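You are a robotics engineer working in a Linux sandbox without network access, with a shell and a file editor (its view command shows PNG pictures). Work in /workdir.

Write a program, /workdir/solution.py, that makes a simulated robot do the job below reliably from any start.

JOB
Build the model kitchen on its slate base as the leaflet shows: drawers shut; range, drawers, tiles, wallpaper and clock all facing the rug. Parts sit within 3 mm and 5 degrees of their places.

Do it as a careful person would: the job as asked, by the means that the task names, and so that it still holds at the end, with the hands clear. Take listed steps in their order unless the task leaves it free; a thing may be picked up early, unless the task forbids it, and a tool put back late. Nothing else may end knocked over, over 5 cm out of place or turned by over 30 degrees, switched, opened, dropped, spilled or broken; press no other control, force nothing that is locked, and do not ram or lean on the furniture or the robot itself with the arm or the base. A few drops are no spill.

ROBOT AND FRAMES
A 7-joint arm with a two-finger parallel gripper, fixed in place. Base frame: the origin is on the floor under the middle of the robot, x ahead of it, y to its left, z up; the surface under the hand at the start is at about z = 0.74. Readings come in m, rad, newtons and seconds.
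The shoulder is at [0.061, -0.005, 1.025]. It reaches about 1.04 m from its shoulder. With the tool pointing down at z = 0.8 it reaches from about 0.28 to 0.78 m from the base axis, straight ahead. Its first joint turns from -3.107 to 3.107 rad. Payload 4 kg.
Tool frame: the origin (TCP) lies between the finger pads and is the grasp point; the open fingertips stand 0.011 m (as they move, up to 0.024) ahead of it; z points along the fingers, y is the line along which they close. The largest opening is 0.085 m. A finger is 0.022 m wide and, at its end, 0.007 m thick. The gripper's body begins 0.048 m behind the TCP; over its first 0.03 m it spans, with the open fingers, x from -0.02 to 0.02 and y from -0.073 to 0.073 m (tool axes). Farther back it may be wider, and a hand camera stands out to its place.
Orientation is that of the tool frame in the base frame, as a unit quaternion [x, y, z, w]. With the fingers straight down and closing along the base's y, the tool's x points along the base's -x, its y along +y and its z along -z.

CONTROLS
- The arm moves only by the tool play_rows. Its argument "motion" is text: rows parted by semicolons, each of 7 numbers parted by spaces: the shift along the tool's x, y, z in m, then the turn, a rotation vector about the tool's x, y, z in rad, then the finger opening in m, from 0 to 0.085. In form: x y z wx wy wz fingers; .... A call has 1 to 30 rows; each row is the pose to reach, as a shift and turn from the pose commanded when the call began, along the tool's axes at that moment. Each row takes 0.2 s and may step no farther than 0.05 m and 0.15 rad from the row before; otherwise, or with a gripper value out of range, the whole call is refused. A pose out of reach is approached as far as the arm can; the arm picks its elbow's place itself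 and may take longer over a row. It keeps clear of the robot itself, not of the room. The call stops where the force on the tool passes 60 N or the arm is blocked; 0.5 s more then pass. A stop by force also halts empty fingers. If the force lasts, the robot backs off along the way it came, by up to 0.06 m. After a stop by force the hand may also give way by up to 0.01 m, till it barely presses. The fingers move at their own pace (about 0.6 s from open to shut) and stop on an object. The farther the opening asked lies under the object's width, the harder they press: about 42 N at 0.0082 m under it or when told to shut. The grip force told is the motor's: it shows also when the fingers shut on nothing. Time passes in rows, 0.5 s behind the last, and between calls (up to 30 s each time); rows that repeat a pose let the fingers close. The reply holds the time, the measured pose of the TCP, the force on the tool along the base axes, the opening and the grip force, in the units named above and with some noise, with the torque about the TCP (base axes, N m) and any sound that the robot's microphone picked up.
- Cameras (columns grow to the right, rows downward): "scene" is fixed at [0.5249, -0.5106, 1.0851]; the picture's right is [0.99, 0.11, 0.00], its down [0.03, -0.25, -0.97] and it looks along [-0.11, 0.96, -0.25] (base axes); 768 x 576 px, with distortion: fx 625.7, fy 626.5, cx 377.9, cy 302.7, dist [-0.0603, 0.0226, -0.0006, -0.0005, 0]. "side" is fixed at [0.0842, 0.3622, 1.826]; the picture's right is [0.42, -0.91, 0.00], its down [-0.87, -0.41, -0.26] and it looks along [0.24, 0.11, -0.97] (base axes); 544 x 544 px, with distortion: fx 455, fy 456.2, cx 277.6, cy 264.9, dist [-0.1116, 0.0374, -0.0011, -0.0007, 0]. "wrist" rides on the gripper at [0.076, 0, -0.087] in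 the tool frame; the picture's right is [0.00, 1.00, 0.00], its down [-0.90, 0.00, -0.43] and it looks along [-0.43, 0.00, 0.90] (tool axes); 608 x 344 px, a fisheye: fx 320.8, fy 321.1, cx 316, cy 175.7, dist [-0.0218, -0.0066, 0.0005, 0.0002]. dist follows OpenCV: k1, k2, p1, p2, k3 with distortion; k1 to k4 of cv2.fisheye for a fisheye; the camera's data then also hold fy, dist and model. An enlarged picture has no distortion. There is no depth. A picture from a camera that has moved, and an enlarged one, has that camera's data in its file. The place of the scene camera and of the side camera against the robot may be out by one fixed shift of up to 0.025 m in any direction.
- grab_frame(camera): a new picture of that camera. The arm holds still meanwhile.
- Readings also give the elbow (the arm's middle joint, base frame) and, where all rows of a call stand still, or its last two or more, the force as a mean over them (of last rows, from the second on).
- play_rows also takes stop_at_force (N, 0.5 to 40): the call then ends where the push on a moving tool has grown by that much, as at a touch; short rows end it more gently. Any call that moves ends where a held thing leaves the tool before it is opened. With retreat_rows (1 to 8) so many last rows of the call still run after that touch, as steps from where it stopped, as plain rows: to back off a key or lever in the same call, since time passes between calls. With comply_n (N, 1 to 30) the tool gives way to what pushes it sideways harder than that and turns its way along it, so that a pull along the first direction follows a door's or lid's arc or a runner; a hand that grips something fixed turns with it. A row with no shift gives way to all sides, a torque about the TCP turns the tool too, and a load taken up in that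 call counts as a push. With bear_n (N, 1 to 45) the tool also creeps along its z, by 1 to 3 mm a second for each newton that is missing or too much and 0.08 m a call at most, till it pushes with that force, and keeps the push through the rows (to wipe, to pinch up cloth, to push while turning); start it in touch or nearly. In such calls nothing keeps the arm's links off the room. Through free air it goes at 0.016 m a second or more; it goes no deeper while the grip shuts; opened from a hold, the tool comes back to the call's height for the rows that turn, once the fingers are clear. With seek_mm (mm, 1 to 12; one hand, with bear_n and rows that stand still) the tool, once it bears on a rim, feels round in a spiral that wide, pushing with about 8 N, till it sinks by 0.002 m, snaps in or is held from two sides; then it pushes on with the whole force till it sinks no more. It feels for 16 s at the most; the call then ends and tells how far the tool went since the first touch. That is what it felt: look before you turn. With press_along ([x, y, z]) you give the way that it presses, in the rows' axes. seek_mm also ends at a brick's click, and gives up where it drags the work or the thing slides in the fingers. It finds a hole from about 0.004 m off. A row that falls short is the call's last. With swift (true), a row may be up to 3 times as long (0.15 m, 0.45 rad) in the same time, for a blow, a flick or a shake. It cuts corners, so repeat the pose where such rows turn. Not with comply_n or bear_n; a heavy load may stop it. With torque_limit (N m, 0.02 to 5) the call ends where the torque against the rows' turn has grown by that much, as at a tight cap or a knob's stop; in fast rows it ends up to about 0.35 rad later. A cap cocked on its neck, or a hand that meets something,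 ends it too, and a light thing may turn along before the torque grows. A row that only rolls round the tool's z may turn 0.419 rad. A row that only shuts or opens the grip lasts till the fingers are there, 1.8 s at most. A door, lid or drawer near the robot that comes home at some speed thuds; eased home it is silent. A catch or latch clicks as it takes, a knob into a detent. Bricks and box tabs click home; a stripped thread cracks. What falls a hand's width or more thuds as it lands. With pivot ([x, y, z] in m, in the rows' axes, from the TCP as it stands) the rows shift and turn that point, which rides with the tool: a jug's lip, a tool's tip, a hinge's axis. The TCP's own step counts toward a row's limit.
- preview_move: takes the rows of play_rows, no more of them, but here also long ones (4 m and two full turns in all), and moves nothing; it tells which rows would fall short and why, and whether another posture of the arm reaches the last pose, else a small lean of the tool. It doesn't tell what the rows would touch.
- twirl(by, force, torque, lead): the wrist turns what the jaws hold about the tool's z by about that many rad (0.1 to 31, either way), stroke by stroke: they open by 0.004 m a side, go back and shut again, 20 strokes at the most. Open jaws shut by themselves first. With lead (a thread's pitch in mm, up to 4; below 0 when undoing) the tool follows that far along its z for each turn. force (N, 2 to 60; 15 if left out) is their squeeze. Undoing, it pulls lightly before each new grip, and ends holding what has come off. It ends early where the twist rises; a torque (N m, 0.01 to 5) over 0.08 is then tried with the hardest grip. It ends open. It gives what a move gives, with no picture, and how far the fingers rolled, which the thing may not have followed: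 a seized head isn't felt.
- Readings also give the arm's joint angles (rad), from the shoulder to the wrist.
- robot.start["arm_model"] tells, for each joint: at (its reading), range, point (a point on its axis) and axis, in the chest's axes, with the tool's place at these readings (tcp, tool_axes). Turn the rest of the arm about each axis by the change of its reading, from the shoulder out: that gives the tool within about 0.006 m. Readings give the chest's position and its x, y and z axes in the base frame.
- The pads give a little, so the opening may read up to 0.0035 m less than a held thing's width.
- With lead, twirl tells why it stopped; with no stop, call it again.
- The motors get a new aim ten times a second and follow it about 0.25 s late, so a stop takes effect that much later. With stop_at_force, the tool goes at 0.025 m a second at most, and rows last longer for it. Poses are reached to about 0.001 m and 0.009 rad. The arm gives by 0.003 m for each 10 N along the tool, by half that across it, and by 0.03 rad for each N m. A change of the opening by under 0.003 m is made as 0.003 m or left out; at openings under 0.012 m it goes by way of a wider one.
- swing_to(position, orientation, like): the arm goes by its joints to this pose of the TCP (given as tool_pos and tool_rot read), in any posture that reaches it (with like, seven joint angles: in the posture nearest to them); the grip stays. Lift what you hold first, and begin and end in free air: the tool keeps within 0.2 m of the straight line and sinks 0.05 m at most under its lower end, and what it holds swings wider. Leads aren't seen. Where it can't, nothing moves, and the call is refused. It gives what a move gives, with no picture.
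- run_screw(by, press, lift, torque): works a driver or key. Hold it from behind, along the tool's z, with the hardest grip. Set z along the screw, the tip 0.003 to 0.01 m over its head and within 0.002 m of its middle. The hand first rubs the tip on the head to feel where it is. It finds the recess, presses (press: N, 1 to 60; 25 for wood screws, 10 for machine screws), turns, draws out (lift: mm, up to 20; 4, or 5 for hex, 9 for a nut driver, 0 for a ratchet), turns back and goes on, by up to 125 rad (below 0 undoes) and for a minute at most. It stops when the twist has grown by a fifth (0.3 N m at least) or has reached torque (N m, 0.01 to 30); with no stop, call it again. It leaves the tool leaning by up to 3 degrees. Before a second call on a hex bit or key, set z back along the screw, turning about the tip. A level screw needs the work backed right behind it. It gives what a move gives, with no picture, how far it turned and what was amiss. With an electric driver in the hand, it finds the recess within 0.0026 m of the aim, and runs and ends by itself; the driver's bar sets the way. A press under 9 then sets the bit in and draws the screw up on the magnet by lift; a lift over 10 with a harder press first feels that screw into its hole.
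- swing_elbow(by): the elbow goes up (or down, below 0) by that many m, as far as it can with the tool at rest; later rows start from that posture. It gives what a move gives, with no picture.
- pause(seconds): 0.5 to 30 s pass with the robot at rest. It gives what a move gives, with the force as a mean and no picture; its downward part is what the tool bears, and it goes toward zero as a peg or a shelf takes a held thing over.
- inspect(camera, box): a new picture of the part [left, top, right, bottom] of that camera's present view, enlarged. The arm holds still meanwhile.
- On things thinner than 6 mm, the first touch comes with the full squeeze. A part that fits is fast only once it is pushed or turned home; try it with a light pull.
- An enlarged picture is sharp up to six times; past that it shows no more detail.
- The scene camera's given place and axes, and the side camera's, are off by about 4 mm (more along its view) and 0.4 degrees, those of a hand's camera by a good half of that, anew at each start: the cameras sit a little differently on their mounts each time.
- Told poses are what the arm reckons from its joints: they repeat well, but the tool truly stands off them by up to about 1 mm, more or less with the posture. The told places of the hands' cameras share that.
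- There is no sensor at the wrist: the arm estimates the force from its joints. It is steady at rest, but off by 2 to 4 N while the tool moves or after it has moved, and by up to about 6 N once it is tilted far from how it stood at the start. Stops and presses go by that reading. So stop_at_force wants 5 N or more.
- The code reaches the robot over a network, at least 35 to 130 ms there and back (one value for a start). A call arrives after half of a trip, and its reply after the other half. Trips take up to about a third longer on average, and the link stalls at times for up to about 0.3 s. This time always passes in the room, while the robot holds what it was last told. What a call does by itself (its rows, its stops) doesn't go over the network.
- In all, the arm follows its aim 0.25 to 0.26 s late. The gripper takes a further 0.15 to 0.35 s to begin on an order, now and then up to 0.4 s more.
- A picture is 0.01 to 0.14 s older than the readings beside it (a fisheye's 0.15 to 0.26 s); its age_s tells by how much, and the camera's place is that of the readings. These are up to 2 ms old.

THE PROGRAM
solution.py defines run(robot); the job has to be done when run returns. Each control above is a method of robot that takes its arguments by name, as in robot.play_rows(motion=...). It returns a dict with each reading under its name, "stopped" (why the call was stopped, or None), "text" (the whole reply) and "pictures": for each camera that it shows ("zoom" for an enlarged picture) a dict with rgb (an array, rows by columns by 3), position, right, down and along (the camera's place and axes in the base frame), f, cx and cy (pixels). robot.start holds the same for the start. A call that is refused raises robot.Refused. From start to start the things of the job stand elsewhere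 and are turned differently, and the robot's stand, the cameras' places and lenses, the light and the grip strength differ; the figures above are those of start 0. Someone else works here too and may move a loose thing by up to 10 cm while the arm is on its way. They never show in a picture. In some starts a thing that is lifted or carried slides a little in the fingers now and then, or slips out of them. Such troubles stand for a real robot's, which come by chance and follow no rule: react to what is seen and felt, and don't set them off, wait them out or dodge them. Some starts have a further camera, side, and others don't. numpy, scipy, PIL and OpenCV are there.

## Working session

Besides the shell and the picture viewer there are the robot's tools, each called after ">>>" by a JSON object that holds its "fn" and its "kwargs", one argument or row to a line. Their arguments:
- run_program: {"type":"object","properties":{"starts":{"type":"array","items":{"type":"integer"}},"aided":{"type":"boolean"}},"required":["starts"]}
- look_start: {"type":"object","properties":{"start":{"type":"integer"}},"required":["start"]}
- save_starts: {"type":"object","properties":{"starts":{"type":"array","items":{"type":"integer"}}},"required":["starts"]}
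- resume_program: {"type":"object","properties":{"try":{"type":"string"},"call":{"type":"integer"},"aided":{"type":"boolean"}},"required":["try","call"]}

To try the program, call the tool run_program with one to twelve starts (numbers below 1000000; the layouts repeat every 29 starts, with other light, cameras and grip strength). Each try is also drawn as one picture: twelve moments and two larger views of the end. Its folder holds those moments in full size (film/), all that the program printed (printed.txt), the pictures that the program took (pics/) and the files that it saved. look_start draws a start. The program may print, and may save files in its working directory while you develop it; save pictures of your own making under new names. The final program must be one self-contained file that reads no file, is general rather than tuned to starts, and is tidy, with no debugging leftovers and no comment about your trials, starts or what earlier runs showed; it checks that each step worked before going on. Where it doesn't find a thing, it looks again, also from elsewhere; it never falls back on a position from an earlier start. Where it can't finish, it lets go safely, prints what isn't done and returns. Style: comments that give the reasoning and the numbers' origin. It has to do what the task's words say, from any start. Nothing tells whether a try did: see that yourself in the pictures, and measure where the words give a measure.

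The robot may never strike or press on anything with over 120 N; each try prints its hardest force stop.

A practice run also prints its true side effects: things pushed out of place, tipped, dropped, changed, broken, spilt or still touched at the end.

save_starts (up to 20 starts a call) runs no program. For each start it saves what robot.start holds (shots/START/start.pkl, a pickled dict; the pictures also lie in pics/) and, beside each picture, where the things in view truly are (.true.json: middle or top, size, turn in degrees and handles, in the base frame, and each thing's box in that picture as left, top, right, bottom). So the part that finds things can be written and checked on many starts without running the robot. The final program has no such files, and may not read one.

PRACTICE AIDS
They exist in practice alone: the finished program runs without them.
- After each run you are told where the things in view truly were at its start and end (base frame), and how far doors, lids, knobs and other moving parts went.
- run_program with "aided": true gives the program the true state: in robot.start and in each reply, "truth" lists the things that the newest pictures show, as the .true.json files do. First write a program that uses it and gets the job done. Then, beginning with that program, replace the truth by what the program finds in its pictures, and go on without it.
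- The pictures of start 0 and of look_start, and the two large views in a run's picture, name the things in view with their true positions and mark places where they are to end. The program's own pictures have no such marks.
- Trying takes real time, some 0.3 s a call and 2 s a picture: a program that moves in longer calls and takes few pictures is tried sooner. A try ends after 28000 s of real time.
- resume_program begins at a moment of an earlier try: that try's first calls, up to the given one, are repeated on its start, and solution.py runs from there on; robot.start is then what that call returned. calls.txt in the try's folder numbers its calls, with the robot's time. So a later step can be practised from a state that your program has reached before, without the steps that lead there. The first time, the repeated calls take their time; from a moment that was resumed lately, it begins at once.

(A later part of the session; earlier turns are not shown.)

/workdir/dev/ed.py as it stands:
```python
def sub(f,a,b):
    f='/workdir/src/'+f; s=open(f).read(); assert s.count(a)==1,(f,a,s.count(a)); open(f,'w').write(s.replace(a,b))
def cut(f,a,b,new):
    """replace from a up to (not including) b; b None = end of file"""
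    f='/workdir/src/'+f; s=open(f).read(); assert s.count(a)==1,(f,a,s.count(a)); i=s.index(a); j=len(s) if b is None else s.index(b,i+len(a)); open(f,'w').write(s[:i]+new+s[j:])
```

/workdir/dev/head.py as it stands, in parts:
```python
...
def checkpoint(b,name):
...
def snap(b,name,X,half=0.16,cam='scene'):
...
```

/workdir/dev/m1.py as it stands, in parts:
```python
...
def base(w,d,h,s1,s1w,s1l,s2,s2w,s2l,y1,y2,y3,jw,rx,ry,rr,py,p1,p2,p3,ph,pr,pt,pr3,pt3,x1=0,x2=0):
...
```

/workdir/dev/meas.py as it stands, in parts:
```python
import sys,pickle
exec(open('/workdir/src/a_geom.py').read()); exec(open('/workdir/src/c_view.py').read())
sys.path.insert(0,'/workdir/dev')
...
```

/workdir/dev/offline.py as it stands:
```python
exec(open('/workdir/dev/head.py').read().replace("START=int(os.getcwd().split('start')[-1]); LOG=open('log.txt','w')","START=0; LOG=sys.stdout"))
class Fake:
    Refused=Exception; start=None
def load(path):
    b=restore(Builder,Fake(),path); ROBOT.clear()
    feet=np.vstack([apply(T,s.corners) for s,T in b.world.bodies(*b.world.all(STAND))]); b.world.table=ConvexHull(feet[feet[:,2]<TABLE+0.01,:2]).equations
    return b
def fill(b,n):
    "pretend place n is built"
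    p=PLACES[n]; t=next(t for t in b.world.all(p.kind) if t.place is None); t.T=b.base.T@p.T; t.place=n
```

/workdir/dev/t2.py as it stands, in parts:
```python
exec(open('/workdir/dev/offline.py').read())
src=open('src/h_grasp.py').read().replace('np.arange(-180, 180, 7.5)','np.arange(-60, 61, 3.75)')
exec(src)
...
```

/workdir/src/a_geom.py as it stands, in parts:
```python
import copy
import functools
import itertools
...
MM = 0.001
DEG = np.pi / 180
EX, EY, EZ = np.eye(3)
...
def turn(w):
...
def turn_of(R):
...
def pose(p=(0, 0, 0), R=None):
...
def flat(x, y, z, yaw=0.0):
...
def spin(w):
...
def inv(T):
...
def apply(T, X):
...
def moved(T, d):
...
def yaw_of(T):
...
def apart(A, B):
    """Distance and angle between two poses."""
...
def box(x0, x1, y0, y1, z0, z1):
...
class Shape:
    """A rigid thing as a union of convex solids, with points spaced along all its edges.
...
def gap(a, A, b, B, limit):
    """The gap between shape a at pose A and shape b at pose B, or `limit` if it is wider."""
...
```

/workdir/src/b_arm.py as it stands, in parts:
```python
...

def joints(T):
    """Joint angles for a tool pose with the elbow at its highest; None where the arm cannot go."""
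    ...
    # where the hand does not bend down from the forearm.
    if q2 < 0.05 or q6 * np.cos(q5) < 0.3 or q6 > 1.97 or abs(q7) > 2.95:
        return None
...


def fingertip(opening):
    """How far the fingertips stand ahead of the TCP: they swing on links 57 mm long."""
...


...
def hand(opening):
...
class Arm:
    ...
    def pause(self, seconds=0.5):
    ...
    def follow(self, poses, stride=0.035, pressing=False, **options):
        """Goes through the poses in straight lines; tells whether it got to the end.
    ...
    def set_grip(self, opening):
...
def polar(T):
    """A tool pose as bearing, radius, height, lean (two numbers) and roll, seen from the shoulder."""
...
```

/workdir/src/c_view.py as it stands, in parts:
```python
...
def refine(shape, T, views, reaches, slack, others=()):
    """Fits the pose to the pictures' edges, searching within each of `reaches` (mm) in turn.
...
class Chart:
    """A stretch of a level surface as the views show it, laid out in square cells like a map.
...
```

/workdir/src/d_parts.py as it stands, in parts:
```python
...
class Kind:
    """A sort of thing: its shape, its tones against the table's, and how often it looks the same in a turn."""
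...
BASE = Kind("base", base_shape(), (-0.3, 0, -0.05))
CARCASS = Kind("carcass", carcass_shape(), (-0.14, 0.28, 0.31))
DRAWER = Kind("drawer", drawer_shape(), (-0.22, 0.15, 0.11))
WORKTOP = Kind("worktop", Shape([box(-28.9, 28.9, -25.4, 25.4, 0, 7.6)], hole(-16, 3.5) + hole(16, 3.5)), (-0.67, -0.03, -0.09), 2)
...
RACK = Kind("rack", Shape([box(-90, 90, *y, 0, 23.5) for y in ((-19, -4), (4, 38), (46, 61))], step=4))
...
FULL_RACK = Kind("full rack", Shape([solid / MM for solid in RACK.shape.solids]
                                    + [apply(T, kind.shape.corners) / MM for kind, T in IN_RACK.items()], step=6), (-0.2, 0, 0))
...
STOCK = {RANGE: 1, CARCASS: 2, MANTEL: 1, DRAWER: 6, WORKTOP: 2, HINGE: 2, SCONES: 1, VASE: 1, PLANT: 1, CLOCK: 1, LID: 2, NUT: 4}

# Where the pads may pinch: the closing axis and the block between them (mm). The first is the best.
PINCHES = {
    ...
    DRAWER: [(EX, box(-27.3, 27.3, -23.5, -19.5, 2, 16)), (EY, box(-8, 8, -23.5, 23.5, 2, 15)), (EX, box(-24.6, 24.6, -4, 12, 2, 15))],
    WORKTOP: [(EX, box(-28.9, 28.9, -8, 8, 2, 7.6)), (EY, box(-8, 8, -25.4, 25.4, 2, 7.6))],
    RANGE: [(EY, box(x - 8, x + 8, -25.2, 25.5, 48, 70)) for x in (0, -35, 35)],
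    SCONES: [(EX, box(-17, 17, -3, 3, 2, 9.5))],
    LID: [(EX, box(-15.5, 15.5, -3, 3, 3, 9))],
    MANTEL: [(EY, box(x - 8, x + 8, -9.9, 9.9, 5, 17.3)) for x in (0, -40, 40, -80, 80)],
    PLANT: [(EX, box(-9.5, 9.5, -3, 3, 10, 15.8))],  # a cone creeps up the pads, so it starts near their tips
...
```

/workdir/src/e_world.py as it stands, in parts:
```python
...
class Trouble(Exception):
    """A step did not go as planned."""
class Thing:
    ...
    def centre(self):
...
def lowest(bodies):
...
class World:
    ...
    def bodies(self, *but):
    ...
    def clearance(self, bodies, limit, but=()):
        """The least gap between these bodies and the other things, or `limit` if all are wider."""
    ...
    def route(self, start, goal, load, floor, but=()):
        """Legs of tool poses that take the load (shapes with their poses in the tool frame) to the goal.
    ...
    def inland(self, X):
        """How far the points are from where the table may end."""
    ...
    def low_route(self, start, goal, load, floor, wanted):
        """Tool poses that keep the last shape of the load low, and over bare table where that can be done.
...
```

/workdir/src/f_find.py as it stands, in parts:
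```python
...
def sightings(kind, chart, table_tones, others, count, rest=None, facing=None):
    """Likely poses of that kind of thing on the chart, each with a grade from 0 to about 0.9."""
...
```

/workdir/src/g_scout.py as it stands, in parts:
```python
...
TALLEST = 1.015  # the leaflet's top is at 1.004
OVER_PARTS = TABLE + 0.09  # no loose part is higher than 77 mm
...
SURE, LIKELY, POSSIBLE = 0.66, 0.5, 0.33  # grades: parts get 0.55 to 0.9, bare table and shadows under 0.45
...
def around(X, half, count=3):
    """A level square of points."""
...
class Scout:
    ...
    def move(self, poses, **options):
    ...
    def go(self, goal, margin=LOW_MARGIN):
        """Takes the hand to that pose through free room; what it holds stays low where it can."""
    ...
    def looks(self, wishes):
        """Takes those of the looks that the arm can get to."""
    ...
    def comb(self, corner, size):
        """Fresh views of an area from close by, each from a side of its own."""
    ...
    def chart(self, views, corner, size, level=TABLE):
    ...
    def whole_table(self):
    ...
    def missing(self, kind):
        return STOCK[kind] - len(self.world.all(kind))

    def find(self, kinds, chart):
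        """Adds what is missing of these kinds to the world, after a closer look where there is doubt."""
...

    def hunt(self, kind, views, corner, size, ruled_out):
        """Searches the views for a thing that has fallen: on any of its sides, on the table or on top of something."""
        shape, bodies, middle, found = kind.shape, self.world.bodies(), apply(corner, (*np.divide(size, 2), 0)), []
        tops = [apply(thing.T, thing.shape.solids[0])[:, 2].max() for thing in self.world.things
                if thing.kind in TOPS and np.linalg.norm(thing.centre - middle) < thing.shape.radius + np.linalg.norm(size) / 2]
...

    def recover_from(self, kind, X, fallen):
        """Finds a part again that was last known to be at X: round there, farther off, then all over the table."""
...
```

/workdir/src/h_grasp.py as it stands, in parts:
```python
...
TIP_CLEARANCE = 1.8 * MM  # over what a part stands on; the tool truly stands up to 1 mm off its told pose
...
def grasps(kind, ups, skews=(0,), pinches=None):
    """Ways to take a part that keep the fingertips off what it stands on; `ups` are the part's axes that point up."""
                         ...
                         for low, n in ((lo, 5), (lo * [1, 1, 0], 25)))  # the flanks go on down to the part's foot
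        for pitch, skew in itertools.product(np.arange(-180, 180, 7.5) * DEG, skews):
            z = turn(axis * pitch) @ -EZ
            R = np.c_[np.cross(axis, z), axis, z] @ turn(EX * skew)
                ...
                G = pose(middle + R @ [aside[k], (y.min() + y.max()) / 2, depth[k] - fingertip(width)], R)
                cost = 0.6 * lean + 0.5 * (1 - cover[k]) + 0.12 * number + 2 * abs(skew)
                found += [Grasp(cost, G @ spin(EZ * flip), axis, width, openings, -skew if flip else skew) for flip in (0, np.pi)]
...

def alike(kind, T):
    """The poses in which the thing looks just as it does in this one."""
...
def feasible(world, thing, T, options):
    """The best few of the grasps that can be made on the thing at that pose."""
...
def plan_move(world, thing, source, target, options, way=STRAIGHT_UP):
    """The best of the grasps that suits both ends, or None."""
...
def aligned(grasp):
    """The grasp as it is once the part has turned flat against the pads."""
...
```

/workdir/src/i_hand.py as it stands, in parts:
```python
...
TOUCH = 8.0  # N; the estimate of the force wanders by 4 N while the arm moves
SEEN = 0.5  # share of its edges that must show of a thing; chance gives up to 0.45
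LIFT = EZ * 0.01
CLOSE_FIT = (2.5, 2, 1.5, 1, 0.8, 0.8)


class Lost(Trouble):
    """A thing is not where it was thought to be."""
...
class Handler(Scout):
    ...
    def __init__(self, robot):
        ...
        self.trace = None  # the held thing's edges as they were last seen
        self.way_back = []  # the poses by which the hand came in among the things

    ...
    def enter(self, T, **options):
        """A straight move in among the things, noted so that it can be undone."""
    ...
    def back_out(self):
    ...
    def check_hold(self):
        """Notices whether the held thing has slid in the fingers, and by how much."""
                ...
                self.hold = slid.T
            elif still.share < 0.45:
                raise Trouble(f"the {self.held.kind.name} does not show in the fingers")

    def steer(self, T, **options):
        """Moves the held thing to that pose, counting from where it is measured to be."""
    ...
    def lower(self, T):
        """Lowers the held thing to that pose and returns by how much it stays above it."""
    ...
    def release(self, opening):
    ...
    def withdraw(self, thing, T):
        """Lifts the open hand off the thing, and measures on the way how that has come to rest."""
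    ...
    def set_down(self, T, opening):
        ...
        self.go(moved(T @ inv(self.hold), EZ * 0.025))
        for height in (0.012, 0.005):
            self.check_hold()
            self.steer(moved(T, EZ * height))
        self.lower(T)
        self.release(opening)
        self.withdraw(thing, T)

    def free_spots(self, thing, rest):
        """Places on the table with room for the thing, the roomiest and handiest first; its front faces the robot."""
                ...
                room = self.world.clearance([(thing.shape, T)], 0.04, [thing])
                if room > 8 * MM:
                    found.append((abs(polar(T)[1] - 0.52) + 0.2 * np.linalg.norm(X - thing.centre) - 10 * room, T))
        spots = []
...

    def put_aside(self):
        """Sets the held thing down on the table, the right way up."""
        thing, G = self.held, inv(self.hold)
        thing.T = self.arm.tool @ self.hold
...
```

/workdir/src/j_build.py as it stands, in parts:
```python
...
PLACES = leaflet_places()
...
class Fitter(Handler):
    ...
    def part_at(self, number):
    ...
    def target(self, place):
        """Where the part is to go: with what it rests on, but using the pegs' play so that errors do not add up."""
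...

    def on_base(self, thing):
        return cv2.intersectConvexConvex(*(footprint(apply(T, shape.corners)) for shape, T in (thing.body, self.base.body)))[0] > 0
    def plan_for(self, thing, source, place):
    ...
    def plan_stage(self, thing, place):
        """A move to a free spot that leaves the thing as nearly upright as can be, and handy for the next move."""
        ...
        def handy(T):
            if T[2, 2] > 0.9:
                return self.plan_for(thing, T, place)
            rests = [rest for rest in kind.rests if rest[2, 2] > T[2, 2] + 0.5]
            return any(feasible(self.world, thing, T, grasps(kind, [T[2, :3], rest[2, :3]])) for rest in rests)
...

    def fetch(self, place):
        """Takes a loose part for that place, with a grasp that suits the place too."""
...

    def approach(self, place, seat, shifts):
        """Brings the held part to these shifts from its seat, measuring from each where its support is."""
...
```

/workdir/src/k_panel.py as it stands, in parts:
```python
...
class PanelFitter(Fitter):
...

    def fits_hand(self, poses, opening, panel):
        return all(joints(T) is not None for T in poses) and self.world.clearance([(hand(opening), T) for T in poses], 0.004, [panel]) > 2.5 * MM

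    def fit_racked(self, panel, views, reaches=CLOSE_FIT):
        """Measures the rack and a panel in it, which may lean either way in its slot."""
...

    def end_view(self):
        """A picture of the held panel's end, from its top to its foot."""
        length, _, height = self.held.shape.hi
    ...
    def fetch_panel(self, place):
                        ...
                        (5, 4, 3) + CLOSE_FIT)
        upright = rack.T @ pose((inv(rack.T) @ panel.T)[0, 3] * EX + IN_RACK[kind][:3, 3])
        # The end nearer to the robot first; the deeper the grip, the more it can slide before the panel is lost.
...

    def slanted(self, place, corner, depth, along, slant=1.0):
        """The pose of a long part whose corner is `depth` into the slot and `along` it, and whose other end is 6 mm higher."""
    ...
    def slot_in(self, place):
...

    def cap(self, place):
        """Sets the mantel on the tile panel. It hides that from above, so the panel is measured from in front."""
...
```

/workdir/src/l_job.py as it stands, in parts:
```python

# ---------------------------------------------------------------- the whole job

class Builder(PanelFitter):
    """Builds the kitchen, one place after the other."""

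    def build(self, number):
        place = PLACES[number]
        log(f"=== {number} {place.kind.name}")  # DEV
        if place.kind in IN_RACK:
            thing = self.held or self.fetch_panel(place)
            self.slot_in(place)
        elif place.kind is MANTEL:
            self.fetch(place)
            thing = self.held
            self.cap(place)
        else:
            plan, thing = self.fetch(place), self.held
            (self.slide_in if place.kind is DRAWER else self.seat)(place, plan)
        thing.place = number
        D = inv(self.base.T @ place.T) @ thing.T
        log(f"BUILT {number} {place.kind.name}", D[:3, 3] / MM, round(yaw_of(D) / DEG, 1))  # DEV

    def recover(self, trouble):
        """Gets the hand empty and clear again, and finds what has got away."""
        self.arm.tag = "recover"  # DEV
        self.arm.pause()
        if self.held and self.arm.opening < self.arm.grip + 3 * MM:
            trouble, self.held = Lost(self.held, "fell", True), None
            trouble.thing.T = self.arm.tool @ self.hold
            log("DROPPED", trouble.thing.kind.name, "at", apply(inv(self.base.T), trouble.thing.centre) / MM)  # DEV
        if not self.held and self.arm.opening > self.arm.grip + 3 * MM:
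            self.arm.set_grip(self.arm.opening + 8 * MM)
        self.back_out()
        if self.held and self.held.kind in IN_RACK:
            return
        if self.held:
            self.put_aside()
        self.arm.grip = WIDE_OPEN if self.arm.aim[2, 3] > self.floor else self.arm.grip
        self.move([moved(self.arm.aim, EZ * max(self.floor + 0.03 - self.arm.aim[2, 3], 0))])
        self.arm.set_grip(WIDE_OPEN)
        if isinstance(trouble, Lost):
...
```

```bash
cd /workdir
cat > /tmp/e1.py <<'EOF'
exec(open('/workdir/dev/ed.py').read())
# grasps: finer pitch, any closing axis
sub('h_grasp.py','np.arange(-180, 180, 7.5) * DEG','np.arange(-180, 180, 5) * DEG')
sub('h_grasp.py','z = turn(axis * pitch) @ -EZ','z = turn(axis * pitch) @ -(EY if axis[2] else EZ)')
sub('h_grasp.py','0.12 * number + 2 * abs(skew)','0.12 * min(number, 3) + 2 * abs(skew)')
cut('d_parts.py','# Where the pads may pinch','    WORKTOP: [(EX','''# Where the pads may pinch: the closing axis and the block between them (mm). The first is the best;
# the last ones are for parts that are hard to reach or have fallen over.
PINCHES = {
    CARCASS: [(EX, box(-29, 29, -8, 8, 46, 66)), (EY, box(-8, 8, -23.5, 23.5, 45, 68)), (EX, box(-29, 29, -8, 8, 60, 68)),
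              (EY, box(-8, 8, -23.5, 23.5, 61, 68)), (EX, box(-29, 29, -8, 8, 8, 28)), (EY, box(-8, 8, -23.5, 23.5, 2, 28))],
    DRAWER: [(EX, box(-27.3, 27.3, -23.5, -19.5, 2, 16)), (EY, box(-8, 8, -23.5, 23.5, 2, 15)), (EX, box(-24.6, 24.6, -4, 12, 2, 15))],
''')
sub('d_parts.py','RANGE: [(EY, box(x - 8, x + 8, -25.2, 25.5, 48, 70)) for x in (0, -35, 35)],','''RANGE: [(EY, box(x - 8, x + 8, -25.2, 25.5, *z)) for z in ((48, 70), (62, 70), (8, 30)) for x in (0, -35, 35)]
           + [(EZ, box(x - 8, x + 8, -15, 15, 0, 71.3)) for x in (-18, 26)],''')
sub('d_parts.py','for x in (0, -40, 40, -80, 80)],','for x in (0, -40, 40, -80, 80)] + [(EZ, box(2, 18, -7, 7, 0, 17.3))],')
# finding again
sub('g_scout.py','return STOCK[kind] - len(self.world.all(kind))','return STOCK.get(kind, 1) - len(self.world.all(kind))')
sub('g_scout.py','def hunt(self, kind, views, corner, size, ruled_out):','def hunt(self, kind, views, corner, size, ruled_out, hints):')
sub('g_scout.py','apply(corner, (*np.divide(size, 2), 0)), []\n','apply(corner, (*np.divide(size, 2), 0)), [(LIKELY, T) for T in hints]\n')
cut('g_scout.py','    def recover_from(',None,'''    def find_again(self, thing, fallen):
        """Finds a part that has got away: round where it was last, farther off, then all over the table."""
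        kind, X, ruled_out = thing.kind, thing.centre, []
        wanted = self.missing(kind) - 1
        halves = [0.06 + kind.shape.radius, 0.14 + kind.shape.radius][1 - fallen:]
        for area in [(pose((X[0] - half, X[1] - half, TABLE)), (2 * half, 2 * half)) for half in halves] + [self.whole_table()]:
            views = self.comb(*area)
            if not fallen and kind in STOCK:
                self.find([kind], self.chart(views, *area))
            if self.missing(kind) > wanted:
                self.hunt(kind, views, *area, ruled_out, [thing.T] * (fallen and X[2] > TABLE + 0.03))
            if self.missing(kind) <= wanted:
                return
        raise Trouble(f"the {kind.name} is nowhere to be seen")

    def find_group(self, things):
        """Finds again things that have been moved as one, on the table; the first carries the others."""
        first, X = things[0], things[0].centre
        solids = [apply(inv(first.T) @ thing.T, solid) / MM for thing in things for solid in thing.shape.solids]
        kind = BASE if first.kind is BASE else Kind("group", Shape(solids, step=6), FULL_RACK.colours)
        area, others = (pose((X[0] - 0.27, X[1] - 0.27, TABLE)), (0.54, 0.54)), self.world.bodies(*things)
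        self.floor = TALLEST
        try:
            views = self.looks((around(X + shift, 0.08), 0.36, EZ, 1.0, things) for shift in around(np.zeros(3), 0.1, 2))
        finally:
            self.floor = OVER_PARTS
        found = sightings(kind, Chart(views, *area, others, 2 * MM), self.table_tones, others, 4, facing=SHOULDER)
        log("group", first.kind.name, [(round(g, 2), (T[:3, 3] - first.T[:3, 3]) / MM) for g, T in found])  # DEV
        if not found or found[0][0] < POSSIBLE:
            raise Trouble(f"the {first.kind.name} is nowhere to be seen")
        D = found[0][1] @ inv(first.T)
        for thing in things:
            thing.T = D @ thing.T
''')
# handler
sub('i_hand.py','''        self.way_back = []  # the poses''','''        self.reserved = []  # shapes, with their poses, that nothing may be put aside into
        self.way_back = []  # the poses''')
sub('i_hand.py','''                if room > 8 * MM:
''','''                if room > 8 * MM and all(gap(thing.shape, T, *body, 0.02) >= 0.02 for body in self.reserved):
''')
sub('i_hand.py','''            elif still.share < 0.45:
''','''            elif still.share < 0.45:
                self.trace, self.hold = None, moved(self.hold, EZ * 0.01)  # it may hang lower than it did
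''')
cut('i_hand.py','''        for height in (0.012, 0.005):
            self.check_hold()''','        self.release(opening)\n        self.withdraw(thing, T)','''        if self.trace:
            for height in (0.012, 0.005):
                self.check_hold()
                self.steer(moved(T, EZ * height))
            self.lower(T)
        else:  # how it sits in the fingers is not known, so it, or else they, feel for the table
            down = lowest([(hand(opening), self.arm.aim), (hand(self.arm.opening), self.arm.aim)]) - TABLE - TIP_CLEARANCE
            self.arm.follow([moved(self.arm.aim, EZ * -down)], 0.002, stop_at_force=TOUCH)
''')
cut('i_hand.py','    def put_aside(self):','        thing, G = self.held','''    def nudge(self, thing):
        """Drags a thing that leaves the fingers no room into the open, by pressing their shut tips on its top."""
        def room(shift, rise, limit):
            return self.world.clearance([(thing.shape, moved(thing.T, shift + EZ * rise))], limit, [thing])

        shifts = [turn(EZ * a) @ EX * 0.035 for a in self.world.random.uniform(0, 1) + np.arange(12) * np.pi / 6]
        blocked = min(room(0, 3 * MM, 3 * MM), 0) - 1.5 * MM
        shifts = [shift for shift in shifts if all(room(s * shift, 3 * MM, 3 * MM) > blocked for s in (0.2, 0.4, 0.7, 1))]
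        shifts.sort(key=lambda shift: -room(shift / 2, 0.015, 0.015) - room(shift, 0.015, 0.015) - min(self.world.inland(thing.centre + shift), 0.05))
        top = np.r_[thing.centre[:2], apply(thing.T, thing.shape.corners)[:, 2].max() + 6 * MM]
        for shift, k in itertools.product(shifts[:4], np.argsort(np.hypot(GAZES[:, 3], GAZES[:, 4]))[:700]):
            R = turn(EZ * polar(thing.T)[0]) @ GAZE_AXES[k]
            T = pose(top - R[:, 2] * fingertip(0), R)
            if joints(T) is None or self.world.clearance([(hand(0), T)], 3 * MM, [thing]) < 2 * MM:
                continue
            while (space := gap(hand(0), T, *thing.body, 0.01)) > 0.2 * MM and lowest([(hand(0), T)]) > TABLE:
                T = moved(T, EZ * -space)
            T = moved(T, EZ * -NUDGING_PRESS)
            way = [moved(T, d) for d in (EZ * 0.05, EZ * 0.015, 0, shift / 2, shift, shift + EZ * 0.05)]
            hands = [(hand(0), U) for U in way]
            if all(joints(U) is not None for U in way) and lowest(hands) > TABLE + MM and self.world.clearance(hands, 2 * MM, [thing]) > 1.2 * MM:
                log("nudge", thing.kind.name, shift / MM, R[:, 2])  # DEV
                self.arm.grip = 0.0
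                self.go(way[0])
                self.move(way[1:2])
                self.move(way[2:5], stride=0.004, pressing=True)
                self.move(way[5:])
                thing.T = moved(thing.T, shift)
                raise Lost(thing, "has been nudged", True)
        raise Trouble(f"no way to take the {thing.kind.name}")

    def put_aside(self):
        """Sets the held thing down on the table, the right way up."""
''')
sub('i_hand.py','LIFT = EZ * 0.01\n','LIFT = EZ * 0.01\nNUDGING_PRESS = 2 * MM  # by which the arm is sprung: about 3.5 N\n')
EOF
python3 /tmp/e1.py; grep -n "thing.T = T\b" src/*.py
```

```text
src/j_build.py:61:        thing.T = T
```

```bash
cd /workdir; cat > /tmp/e1.py <<'EOF'
exec(open('/workdir/dev/ed.py').read())
cut('j_build.py','    def fetch(self, place):','    def approach(','''    def stage(self, thing, place=None):
        """Moves a loose part to a better spot; tells whether there was a way to."""
        plan = self.plan_stage(thing, place)
        if plan:
            log("stage", thing.kind.name, round(plan.cost, 2), plan.grasp.G[:3, 2], round(plan.grasp.skew / DEG), plan.source[2, :3], plan.target[2, :3])  # DEV
            self.take(thing, plan)
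            self.set_down(plan.target, plan.release)
        return bool(plan)

''')
sub('j_build.py','''                return self.plan_for(thing, T, place)
''','''                return place is None or self.plan_for(thing, T, place)
''')
sub('j_build.py','''    def on_base(self''','''    def loose(self, *kinds):
        return [thing for thing in self.world.things if thing.kind in kinds and thing.place is None]

    def on_base(self''')
sub('k_panel.py','''    def slanted(self''','''    def rack_group(self):
        rack = self.world.all(RACK)[0]
        return [rack] + [panel for panel in self.loose(*IN_RACK) if panel.T[2, 2] > 0.9]

    def rack_grip(self, shift):
        """A grip by which the rack can be dragged that far: low down on an end of the wall, which juts out of it."""
        group, wall, length = self.rack_group(), self.world.all(WALL)[0], WALL.shape.hi[0] / MM
        ends = [(EY, box(side * (length - 14), side * length, -3.5, 3.5, z - 7, z + 7)) for z in (40, 60, 80, 100) for side in (1, -1)]
        for grasp in grasps(WALL, [EZ], pinches=ends):
            T, shape = wall.T @ grasp.G, hand(grasp.width + PANEL_ROOM)
            way = [moved(T, s * shift) for s in (0.5, 1)] + [moved(T, shift) @ pose(EZ * -0.06)]
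            if gap(shape, T, *wall.body, 3 * MM) >= 3 * MM and self.fits_hand([T @ pose(EZ * -0.06), T], grasp.width + PANEL_ROOM, wall):
                if self.fits_hand(way, grasp.width + PANEL_ROOM, *group):
                    return grasp
        return None

    def drag_rack(self, shift):
        (rack, *panels), wall = self.rack_group(), self.world.all(WALL)[0]
        self.arm.tag = "drag"  # DEV
        self.study_rack(wall)
        grasp = self.rack_grip(shift)
        if grasp is None:
            raise Trouble("no way to move the rack")
        log("drag rack", shift / MM, grasp.G[:3, 3] / MM, grasp.G[:3, 2], grasp.G[:3, 0])  # DEV
        self.pinch(wall, grasp.G, grasp.width, SQUEEZE)
        before = self.arm.tool[:3, 3]
        self.arm.follow([moved(self.arm.aim, shift)], 0.005, True, stop_at_force=2 * TOUCH)
        log("  dragged", (self.arm.tool[:3, 3] - before) / MM, self.arm.force)  # DEV
        snap(self, f"drag{len(SAVED)}", wall.T[:3, 3] + EZ * 0.08)  # DEV
        self.release(grasp.width + PANEL_ROOM)
        for thing in (rack, *panels):
            if thing is not wall:
                thing.T = moved(thing.T, (self.arm.tool[:3, 3] - before) * [1, 1, 0])
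        self.move([self.arm.aim @ pose(EZ * -0.06)])
        self.study_rack(wall)

    def slanted(self''')
cut('k_panel.py','    def fits_hand(','    def fit_racked','''    def fits_hand(self, poses, opening, *but):
        return all(joints(T) is not None for T in poses) and self.world.clearance([(hand(opening), T) for T in poses], 0.004, but) > 2.5 * MM

''')
cut('k_panel.py','    def end_view(self)','        """A picture of the held','''    def study_rack(self, panel):
        self.arm.grip = WIDE_OPEN
        X = apply(panel.T, 0.6 * panel.shape.hi * EZ)
        views = self.looks((around(X, 0.04), 0.33, EZ + panel.T[:3, :3] @ (side, -0.9, 0), 0.17, [panel]) for side in (-0.5, 0.5))
        self.fit_racked(panel, views, (8, 6, 5, 4, 3) + CLOSE_FIT)

    def end_view(self):
''')
cut('k_panel.py','''        self.arm.grip = WIDE_OPEN
        X = apply(panel.T, 0.6 * kind''','        upright = rack.T','''        self.study_rack(panel)
''')
open('/workdir/src/l_job.py','w').write('''

# ---------------------------------------------------------------- the whole job

NEAR_ENOUGH = 2.4 * MM, 4 * DEG  # the job allows 3 mm and 5 degrees; the rest is for the error of measuring
TRIES = 10  # for one place, counting the moves that put a fallen part right


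class Builder(PanelFitter):
    """Builds the kitchen, one place after the other, and puts right what goes wrong on the way."""

    def __init__(self, robot):
        super().__init__(robot)
        self.lost = []  # what has got away and is still to be found
        self.rack_home = None  # where the rack belongs while it is pulled forward

    def next_place(self):
        return next((number for number in range(len(PLACES)) if not self.part_at(number)), None)

    def behind_rack(self, thing):
        x, y, _ = apply(inv(self.world.all(RACK)[0].T), thing.centre)
        return abs(x) < 0.2 and y > 0.05 and bool(self.loose(WALL))

    def pull_rack(self, thing):
        """Drags the rack forward, so that the leaning hand gets to a part behind it."""
        group, options = self.rack_group(), grasps(thing.kind, [thing.T[2, :3]], SKEWS)
        out, pull = -group[0].T[:3, 1], None
        fixed = [other for other in self.world.things if other not in group + self.loose(*PINCHES)]
        for far in (0.03, 0.045, 0.06):
            swept = [(part.shape, moved(part.T, out * s)) for part in group for s in np.linspace(0, far, 4)]
            if min(gap(*body, *other.body, 5 * MM) for body in swept[3::4] for other in fixed) < 2 * MM:
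                break
            pull, self.reserved, trial = far, swept, copy.copy(self.world)
            trial.things = [Thing(other.kind, moved(other.T, out * (far - 0.012))) if other in group else other for other in self.world.things]
            if feasible(trial, thing, thing.T, options):
                break
        if pull is None:
            raise Trouble("no room to move the rack")
        for other in self.loose(*PINCHES):
            if other is not thing and min(gap(*body, *other.body, 5 * MM) for body in self.reserved) < 4 * MM:
                self.study(other)
                if not self.stage(other):
                    raise Trouble(f"the {other.kind.name} is in the way of the rack")
        home = group[0].T[:3, 3]
        self.drag_rack(out * pull)
        self.rack_home = home

    def fetch(self, place):
        """Takes a loose part for that place, with a grasp that suits the place too."""
        loose = self.loose(place.kind)
        plans = [self.plan_for(thing, thing.T, place) for thing in loose]
        costs = [plan.cost if plan else 9 + polar(thing.T)[1] for plan, thing in zip(plans, loose)]
        # What has fallen onto the base is in the way there.
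        thing = loose[np.argmin([cost - 20 * self.on_base(thing) for cost, thing in zip(costs, loose)])]
        for _ in range(6):
            self.study(thing)
            plan = self.plan_for(thing, thing.T, place)
            if plan:
                log("plan", thing.kind.name, round(plan.cost, 2), plan.grasp.G[:3, 3] / MM, plan.grasp.G[:3, 2], plan.opening, plan.release)  # DEV
                self.take(thing, plan)
                return plan
            if not self.stage(thing, place):
                (self.pull_rack if self.behind_rack(thing) and self.rack_home is None else self.nudge)(thing)
        raise Trouble(f"no way to take the {thing.kind.name}")

    def in_place(self, thing, T):
        return any(np.less(apart(U @ pose(thing.shape.middle), T @ pose(thing.shape.middle)), NEAR_ENOUGH).all()
                   for U in (alike(thing.kind, thing.T) if thing.kind.turns != ROUND else [thing.T @ spin(EZ * yaw_of(inv(thing.T) @ T))]))

    def adopt(self, place):
        """A loose part that has come to rest in that place by itself, or a drawer that only needs shutting."""
        for thing in self.loose(place.kind):
            out = -(inv(self.target(place)) @ thing.T)[1, 3] * (place.kind is DRAWER)
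            if -2 * MM < out < 0.035 and self.in_place(thing, self.target(place) @ flat(0, -out, 0)):
                if out > MM:
                    self.push_shut(thing, place)
                return thing
        return None

    def build(self, number):
        place = PLACES[number]
        log(f"=== {number} {place.kind.name}")  # DEV
        if self.rack_home is not None and not self.held and not any(map(self.behind_rack, self.loose(place.kind) * (place.kind is not WALL))):
            self.drag_rack(self.rack_home - self.world.all(RACK)[0].T[:3, 3])
            self.rack_home, self.reserved = None, []
        thing = self.adopt(place)
        if thing:
            log("adopted")  # DEV
        elif place.kind in IN_RACK:
            thing = self.held or self.fetch_panel(place)
            self.slot_in(place)
        else:
            plan, thing = self.fetch(place), self.held
            {DRAWER: self.slide_in, MANTEL: self.cap}.get(place.kind, self.seat)(place, plan)
        thing.place = number
        D = inv(self.base.T @ place.T) @ thing.T  # DEV
        log(f"BUILT {number} {place.kind.name}", D[:3, 3] / MM, round(yaw_of(D) / DEG, 1))  # DEV

    def straighten(self, thing):
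        """A panel can stay leaning in its slot. Shutting the fingers on it, or on the mantel, sets it upright."""
        T = self.base.T @ PLACES[thing.place].T
        if thing.kind is MANTEL:
            options = [(grasp.G, grasp.width) for grasp in grasps(MANTEL, [EZ], pinches=[(EY, box(12, 28, -9.9, 9.9, 5, 17.3))])]
        else:
            options = [panel_grasp(thing.kind, side, 0.016) for side in (1, -1)]
        for G, width in options:
            if self.fits_hand([T @ G, moved(T @ G, EZ * 0.05)], width + 0.016, thing):
                log("straighten", thing.kind.name)  # DEV
                self.arm.grip = width + 0.016
                self.go(moved(T @ G, EZ * 0.05))
                self.enter(T @ G, stop_at_force=TOUCH)
                self.arm.set_grip(width - 2 * MM)
                self.arm.set_grip(width + 0.016)
                self.back_out()
                return self.shift(self.part_at(PLACES[thing.place].on) if thing.kind is MANTEL else thing,
                                  self.base.T @ PLACES[PLACES[thing.place].on].T if thing.kind is MANTEL else T)
        raise Trouble(f"no way to set the {thing.kind.name} upright")

    def survey(self):
        """Measures the model afresh from several sides. A part that is not in its place counts as loose again."""
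        self.arm.tag, self.arm.grip, first = "survey", WIDE_OPEN, len(SAVED)  # DEV
        self.arm.grip = WIDE_OPEN
        built = [self.part_at(number) for number in range(len(PLACES)) if self.part_at(number)]
        spots = [(x, 0.01, 0.04) for x in (-0.085, 0, 0.085)] + [(x, 0.045, 0.14) for x in (0.06, -0.06)] * bool(self.world.all(TILES)[0].place)
        for again in (False, True):
            views = self.looks((around(apply(self.base.T, spot), 0.04), 0.24, self.base.T[:3, :3] @ (side, -0.7, 1), 0.085, [self.base, *built])
                               for spot in spots for side in (-0.45, 0.45))
            fit = self.fit(self.base, views, reaches=(5, 4, 3) + CLOSE_FIT)
            if fit.share > SEEN:
                break
            if again:
                raise Trouble("the base does not show")
            self.find_group([self.base, *built])
        self.shift(self.base, fit.T)
        for thing in built:
            place, others = PLACES[thing.place], self.world.bodies(thing)
            fit = self.fit(thing, views, reaches=(4, 3) + CLOSE_FIT)
            starts = [moved(fit.T, EZ * rise) for rise in (0, min(place.sink, 7 * MM))] + [fit.T @ spin(EZ * np.pi)] * (thing.kind is CLOCK)
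            free = max((refine(thing.shape, T, views, (3, 2, 1.5, 1, 0.8, 0.8), (2 * MM,) * 3 + (0.08, 0.08, 0.06 * (thing.kind.turns != ROUND)), others)
                        for T in starts), key=lambda fit: fit.share)
            D, F = (inv(self.base.T @ place.T) @ T for T in (fit.T, free.T))  # DEV
            log(f"  survey#{first} {thing.place} {thing.kind.name[:5]} {fit.share:.2f} {fit.length / MM:.0f}", D[:3, 3] / MM, turn_of(D) / DEG, f"free {free.share:.2f}", F[:3, 3] / MM, turn_of(F) / DEG)  # DEV
            fit = free if free.share > fit.share + 0.12 else fit
            if fit.length < 0.04:  # too little of it shows to tell
                continue
            if fit.share < SEEN - 0.08:
                log("AUDIT gone", thing.kind.name)  # DEV
                thing.place = None
                self.lost.append(Lost(thing, "is not in its place", True))
                continue
            thing.T = fit.T
            if thing.kind not in (MANTEL, *IN_RACK) and not self.in_place(thing, self.target(place) if self.part_at(place.on) else self.base.T @ place.T):
                log("AUDIT loose", thing.kind.name)  # DEV
                thing.place = None

    def leaning(self):
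        """The built parts that stand on or in a slot and lean out of their places."""
        return [thing for thing in self.world.things if thing.kind in (MANTEL, WALL) and thing.place is not None
                and abs(apply(inv(self.base.T @ PLACES[thing.place].T), thing.centre)[1]) > 1.5 * MM]

    def free_hand(self):
        """Gets the hand empty and clear of the things. A panel stays in it, as it cannot be put aside."""
        self.arm.pause()
        if self.held and self.arm.opening < self.arm.grip + 3 * MM:
            self.held.T = self.arm.tool @ self.hold
            log("DROPPED", self.held.kind.name, "at", apply(inv(self.base.T), self.held.centre) / MM)  # DEV
            self.lost.append(Lost(self.held, "fell", True))
            self.held = None
        if not self.held and self.arm.opening > self.arm.grip + 3 * MM:
            self.arm.set_grip(self.arm.opening + 8 * MM)
        self.back_out()
        if self.held and self.held.kind in IN_RACK:
            return
        if self.held:
            self.put_aside()
        self.move([moved(self.arm.aim, EZ * max(self.floor + 0.03 - self.arm.aim[2, 3], 0))])
        self.arm.set_grip(WIDE_OPEN)

    def recover(self):
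        self.arm.tag = "recover"  # DEV
        self.free_hand()
        while self.lost and not self.held:
            thing, fallen = self.lost[0].thing, self.lost[0].fallen
            if thing is self.base or thing.place is not None:
                self.survey()
            elif thing.kind in IN_RACK and not fallen:
                self.find_group(self.rack_group())
            else:
                self.world.things = [other for other in self.world.things if other is not thing]
                self.find_again(thing, fallen)
            self.lost.pop(0)

    def build_all(self):
        """Goes on until a survey finds every part in its place. There is one before the wall too, which bars the way to the rest."""
        failures, troubled, surveyed = collections.Counter(), False, False
        while True:
            number = self.next_place()
            try:
                if troubled or self.lost:
                    self.recover()
                    troubled = False
                elif number in (None, len(PLACES) - 1) and not surveyed and not self.held:
                    self.survey()
                    surveyed = not self.lost
                elif number in (None, len(PLACES) - 1) and self.leaning() and failures["leaning"] < 4 and not self.held:
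                    failures["leaning"] += 1
                    self.straighten(self.leaning()[0])
                    surveyed = False
                elif number is None:
                    return
                else:
                    failures[number] += 1
                    self.build(number)
                    checkpoint(self, str(number))  # DEV
                    surveyed = False
            except Trouble as trouble:
                log("TROUBLE", trouble)  # DEV
                failures[number] += troubled or number is None
                self.lost += [trouble] * isinstance(trouble, Lost)
                troubled = True
                if failures[number] > TRIES:
                    raise
''')
sub('k_panel.py','def cap(self, place):','def cap(self, place, plan):')
sub('a_geom.py','import copy\n','import collections\nimport copy\n')
EOF
python3 /tmp/e1.py; cat > dev/t3.py <<'EOF'
exec(open('/workdir/dev/offline.py').read())
class Dry(Builder):
    def study(s,t): pass
    def study_rack(s,t): pass
    def take(s,t,plan):
        s.world.things.remove(t); s.held,s.hold=t,inv(aligned(plan.grasp).G); s.arm.opening=s.arm.grip=plan.grasp.width; s.arm.aim=moved(plan.source@plan.grasp.G,LIFT); s.plan=plan
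    def carry(s,T):
        goal=moved(T@inv(s.hold),EZ*0.025); t0=time.time(); way=s.world.low_route(s.arm.aim,goal,s.load(),CARRY,LOW_MARGIN)
        if not way:
            try: way=sum(s.world.route(s.arm.aim,goal,s.load(),s.floor),[]); print('   rrt',s.held.kind.name,len(way),round(max(T[2,3] for T in way),3),round(time.time()-t0))
            except Trouble: print('   NO ROUTE',s.held.kind.name)
        t=s.held; s.held=None; t.T=T; s.world.things.append(t); return t
    def set_down(s,T,o): s.carry(T)
    def drag_rack(s,shift):
        g=s.rack_grip(shift); print('   drag',shift/MM,g and (g.G[:3,3]/MM,g.G[:3,2],g.G[:3,0]))
        for t in s.rack_group(): t.T=moved(t.T,shift)
    def nudge(s,t): raise Trouble('nudge '+t.kind.name)
_log=log
def log(*a):
    if a[0]=='stage': print('  ',*a)
for f in sorted(sum((glob.glob(f'runs/{p}/cp_stock.pkl') for p in sys.argv[1:]),[])):
    b=load(f[5:]); b.__class__=Dry; print(f[5:-13]); t0=time.time()
    for n,p in enumerate(PLACES):
        if b.rack_home is not None: b.drag_rack(b.rack_home-b.world.all(RACK)[0].T[:3,3]); b.rack_home,b.reserved=None,[]
        if p.kind in IN_RACK: fill(b,n); continue
        try: plan=b.fetch(p); t=b.carry(moved(plan.target,EZ*p.sink if p.kind is not DRAWER else -b.base.T[:3,1]*0.04)); t.T=b.base.T@p.T; t.place=n
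        except Trouble as e: print('   FAIL',n,e); fill(b,n)
    print('   time',round(time.time()-t0),flush=True)
EOF
(python3 dev/t3.py 041_start5 041_start9 041_start13 > /tmp/a.txt 2>&1 &  python3 dev/t3.py 041_start27 020_start12 022_start4 > /tmp/b.txt 2>&1; wait); cat /tmp/a.txt /tmp/b.txt | cut -c1-170
```

```text
041_start13
   drag [-20.07 -22.3   -0.  ] (array([125.  ,   0.  ,  48.93]), array([-0.64,  0.  , -0.77]), array([ 0.77,  0.  , -0.64]))
   stage carcass 1.73 [-0.32  0.34 -0.88] -20 [0. 0. 1.] [0. 0. 1.]
   rrt carcass 32 1.033 11
   drag [20.07 22.3   0.  ] (array([125.  ,   0.  ,  48.93]), array([-0.64,  0.  , -0.77]), array([ 0.77,  0.  , -0.64]))
   time 65
041_start5
   stage range 2.12 [-0.52  0.41 -0.75] 24 [-0.  0.  1.] [0. 0. 1.]
   time 40
041_start9
   drag [-30.94 -32.67  -0.  ] (array([125.  ,   0.  ,  48.93]), array([-0.64,  0.  , -0.77]), array([ 0.77,  0.  , -0.64]))
   stage range 1.95 [-0.08 -0.47 -0.88] 28 [0. 0. 1.] [0. 0. 1.]
   drag [30.94 32.67  0.  ] (array([125.  ,   0.  ,  48.93]), array([-0.64,  0.  , -0.77]), array([ 0.77,  0.  , -0.64]))
   time 57
020_start12
   FAIL 7 nudge drawer
   drag [-27.9  -35.31  -0.  ] None
   stage mantel 1.58 [-0.08 -0.34 -0.94] 20 [-0. -0.  1.] [0. 0. 1.]
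   drag [27.9  35.31  0.  ] None
   time 44
022_start4
   stage range 1.07 [ 0.  0. -1.] 0 [-0.  0.  1.] [0. 0. 1.]
   drag [-31.5  -32.14  -0.  ] None
   drag [31.5  32.14  0.  ] None
   FAIL 2 nudge drawer
   stage drawer 0.38 [ 0.  0. -1.] 0 [-0. -0.  1.] [0. 0. 1.]
   time 53
041_start27
   stage range 0.11 [ 0.  0. -1.] 0 [-0.  0.  1.] [0. 0. 1.]
   drag [-30.    -0.09  -0.  ] (array([125.  ,   0.  ,  48.93]), array([-0.64,  0.  , -0.77]), array([ 0.77,  0.  , -0.64]))
   FAIL 1 nudge carcass
   drag [30.    0.09  0.  ] (array([125.  ,   0.  ,  48.93]), array([-0.64,  0.  , -0.77]), array([ 0.77,  0.  , -0.64]))
   time 50
```

```bash
cd /workdir; cat > /tmp/d.py <<'EOF'
exec(open('/workdir/dev/t3.py').read().split("for f in sorted")[0])
from collections import Counter
def who(b,hands,but): return min((min(gap(*h,*o.body,0.03) for h in hands),o.kind.name) for o in b.world.things if o not in but)
for name,upto in (('022_start4',1),('020_start12',15)):
    b=load(name+'/cp_stock.pkl')
    if upto==1: b.world.things.remove(b.world.all(RANGE)[0])
    for n in range(upto): 
        p=PLACES[n]; t=min(b.loose(p.kind),key=lambda t:polar(t.T)[1]); t.T=b.base.T@p.T; t.place=n
    wall=b.world.all(WALL)[0]; shift=-b.world.all(RACK)[0].T[:3,1]*0.045; length=124.5; c=Counter()
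    ends = [(EY, box(side * (length - 14), side * length, -3.5, 3.5, z - 7, z + 7)) for z in (40, 60, 80, 100,130) for side in (1,)]
    for g in grasps(WALL,[EZ],pinches=ends):
        T,sh=wall.T@g.G,hand(0.016)
        if gap(sh,T,*wall.body,3*MM)<3*MM or joints(T) is None: continue
        a=who(b,[(sh,U) for U in (T,T@pose(EZ*-0.06))],[wall]); d=who(b,[(sh,moved(U,shift)) for U in (T,T@pose(EZ*-0.06))],b.rack_group())
        c[(a[1][:4],round(a[0]/MM/3)*3,d[1][:4],round(d[0]/MM/3)*3,g.G[2,0]>0)]+=1
    print(name,c.most_common(12))
b=load('020_start12/cp_stock.pkl'); t=max(b.world.all(DRAWER),key=lambda t:polar(t.T)[1]); c=Counter()
for g in grasps(DRAWER,[EZ],SKEWS):
    T=t.T@g.G
    if joints(T) is None: continue
    ok=[joints(moved(T,s)) is not None for s in STRAIGHT_UP]; w=who(b,[(hand(g.openings[-1]),moved(T,s)) for s in STRAIGHT_UP],[t]); own=gap(hand(g.openings[-1]),T,*t.body,MM)>=MM
    c[(sum(ok),w[1][:4],min(round(w[0]/MM/3)*3,6),own,lowest([(hand(g.openings[-1]),T)])>TABLE+MM)]+=1
print(c.most_common(30))
EOF
python3 /tmp/d.py 2>&1 | sed 's/np.True_/T/g; s/np.False_/F/g'
```

```text
022_start4 []
020_start12 [(('leaf', 6, 'leaf', 27, F), 2), (('leaf', 15, 'base', 30, F), 2), (('leaf', 18, 'base', 30, F), 2), (('leaf', 0, 'leaf', 24, F), 1), (('leaf', 0, 'leaf', 21, F), 1), (('leaf', 12, 'base', 30, F), 1), (('base', 30, 'base', 30, T), 1), (('base', 30, 'base', 30, F), 1), (('leaf', 15, 'base', 30, T), 1), (('leaf', 27, 'base', 30, T), 1), (('leaf', 27, 'base', 30, F), 1), (('leaf', 9, 'base', 30, T), 1)]
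[((6, 'leaf', -3, True, T), 18), ((6, 'leaf', 0, True, T), 6), ((6, 'leaf', 3, True, T), 5), ((6, 'leaf', 6, True, T), 5), ((6, 'leaf', -9, True, T), 4), ((4, 'leaf', -6, True, T), 2), ((1, 'leaf', 0, True, T), 1)]
```

```bash
cd /workdir; cat > /tmp/d.py <<'EOF'
exec(open('/workdir/dev/t3.py').read().split("for f in sorted")[0])
from collections import Counter
def who(b,hands,but): return min((min(gap(*h,*o.body,0.03) for h in hands),o.kind.name) for o in b.world.things if o not in but)
src=open('src/b_arm.py').read(); src=src[src.index('def joints'):src.index('def fingertip')].replace('def joints','def raw').replace('if q2 < 0.05','if 0 and q2 < 0.05').replace(' or q6 * np.cos(q5) < 0.3 or q6 > 1.97 or abs(q7) > 2.95',''); exec(src)
for name in ('022_start4','020_start12'):
    b=load(name+'/cp_stock.pkl')
    wall=b.world.all(WALL)[0]; shift=-b.world.all(RACK)[0].T[:3,1]*0.045; length=124.5; c=Counter()
    ends = [(EY, box(side * (length - 14), side * length, -3.5, 3.5, z - 7, z + 7)) for z in (60,) for side in (1,)]
    for g in grasps(WALL,[EZ],pinches=ends):
        T,sh=wall.T@g.G,hand(0.016)
        if g.G[0,2]<-0.55: print(name,g.G[:3,2],g.G[2,0]>0,round(gap(sh,T,*wall.body,5*MM)/MM,1),raw(T)[3:],raw(moved(T,shift)@pose(EZ*-0.06))[3:])
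b=load('020_start12/cp_stock.pkl')
for n in range(7): 
    p=PLACES[n]; t=min(b.loose(p.kind),key=lambda t:polar(t.T)[1]); t.T=b.base.T@p.T; t.place=n
t=b.loose(DRAWER)[0]
for skews in ((0,),SKEWS):
    o=feasible(b.world,t,t.T,grasps(DRAWER,[EZ,EZ],skews)); print(len(o))
    for spot in b.free_spots(t,DRAWER.upright) if o else []:
        plan=plan_move(b.world,t,t.T,spot,o); print(apply(inv(b.base.T),spot[:3,3])[:2],bool(plan),bool(b.plan_for(t,spot,PLACES[7])))
EOF
python3 /tmp/d.py 2>&1 | sed 's/np.True_/T/g; s/np.False_/F/g'
```

```text
Traceback (most recent call last):
  File "/tmp/d.py", line 11, in <module>
    if g.G[0,2]<-0.55: print(name,g.G[:3,2],g.G[2,0]>0,round(gap(sh,T,*wall.body,5*MM)/MM,1),raw(T)[3:],raw(moved(T,shift)@pose(EZ*-0.06))[3:])
                                                                                             ~~~~~~^^^^
TypeError: 'NoneType' object is not subscriptable
```

```bash
cd /workdir; sed -i 's/raw(T)\[3:\],raw(moved(T,shift)@pose(EZ\*-0.06))\[3:\]/round(np.linalg.norm(T[:3,3]-HAND*T[:3,2]-SHOULDER),3),raw(T),raw(moved(T,shift)@pose(EZ*-0.06))/; s/g.G\[0,2\]<-0.55/-0.8<g.G[0,2]<-0.55/' /tmp/d.py; python3 /tmp/d.py 2>&1 | sed 's/np.True_/T/g; s/np.False_/F/g; s/  */ /g'
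```

```text
022_start4 [-0.57 0. -0.82] True -16.3 0.737 None [ 0.63 1.18 0. 0.6 -0.6 1.51 1.81]
022_start4 [-0.57 0. -0.82] False 0.6 0.737 None [ 0.63 1.18 0. 0.6 -0.6 1.51 -1.33]
022_start4 [-0.64 0. -0.77] True -15.9 0.739 None [ 0.59 1.22 0. 0.58 -0.68 1.54 1.85]
022_start4 [-0.64 0. -0.77] False 4.5 0.739 None [ 0.59 1.22 0. 0.58 -0.68 1.54 -1.29]
022_start4 [-0.71 0. -0.71] True -8.1 0.741 None [ 0.56 1.27 0. 0.55 -0.75 1.58 1.89]
022_start4 [-0.71 0. -0.71] False 4.5 0.741 None [ 0.56 1.27 0. 0.55 -0.75 1.58 -1.25]
022_start4 [-0.77 0. -0.64] True 0.2 0.744 None [ 0.53 1.32 0. 0.51 -0.83 1.62 1.92]
022_start4 [-0.77 0. -0.64] False 4.5 0.744 None [ 0.53 1.32 0. 0.51 -0.83 1.62 -1.22]
020_start12 [-0.57 0. -0.82] True -16.3 0.715 [ 0.81 1.31 0. 0.48 -0.61 1.47 1.75] [ 0.75 1.1 0. 0.78 -0.61 1.42 1.86]
020_start12 [-0.57 0. -0.82] False 0.6 0.715 [ 0.81 1.31 0. 0.48 -0.61 1.47 -1.39] [ 0.75 1.1 0. 0.78 -0.61 1.42 -1.28]
020_start12 [-0.64 0. -0.77] True -15.9 0.716 [ 0.78 1.34 0. 0.46 -0.69 1.5 1.8 ] [ 0.71 1.14 0. 0.77 -0.68 1.45 1.91]
020_start12 [-0.64 0. -0.77] False 4.5 0.716 [ 0.78 1.34 0. 0.46 -0.69 1.5 -1.35] [ 0.71 1.14 0. 0.77 -0.68 1.45 -1.23]
020_start12 [-0.71 0. -0.71] True -8.1 0.718 [ 0.75 1.37 0. 0.44 -0.77 1.53 1.83] [ 0.68 1.18 0. 0.75 -0.76 1.49 1.96]
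020_start12 [-0.71 0. -0.71] False 4.5 0.718 [ 0.75 1.37 0. 0.44 -0.77 1.53 -1.31] [ 0.68 1.18 0. 0.75 -0.76 1.49 -1.18]
020_start12 [-0.77 0. -0.64] True 0.2 0.721 [ 0.72 1.42 0. 0.4 -0.85 1.56 1.86] [ 0.64 1.23 0. 0.73 -0.83 1.53 2. ]
020_start12 [-0.77 0. -0.64] False 4.5 0.721 [ 0.72 1.42 0. 0.4 -0.85 1.56 -1.29] [ 0.64 1.23 0. 0.73 -0.83 1.53 -1.14]
1
[ 0.22 -0.02] False True
[0.38 0.02] False True
[0.22 0.1 ] False True
[0.38 0.08] False True
[0.34 0.12] False True
11
[ 0.22 -0.02] False True
[0.38 0.02] False True
[0.22 0.1 ] False True
[0.38 0.08] False True
[0.34 0.12] False True
```

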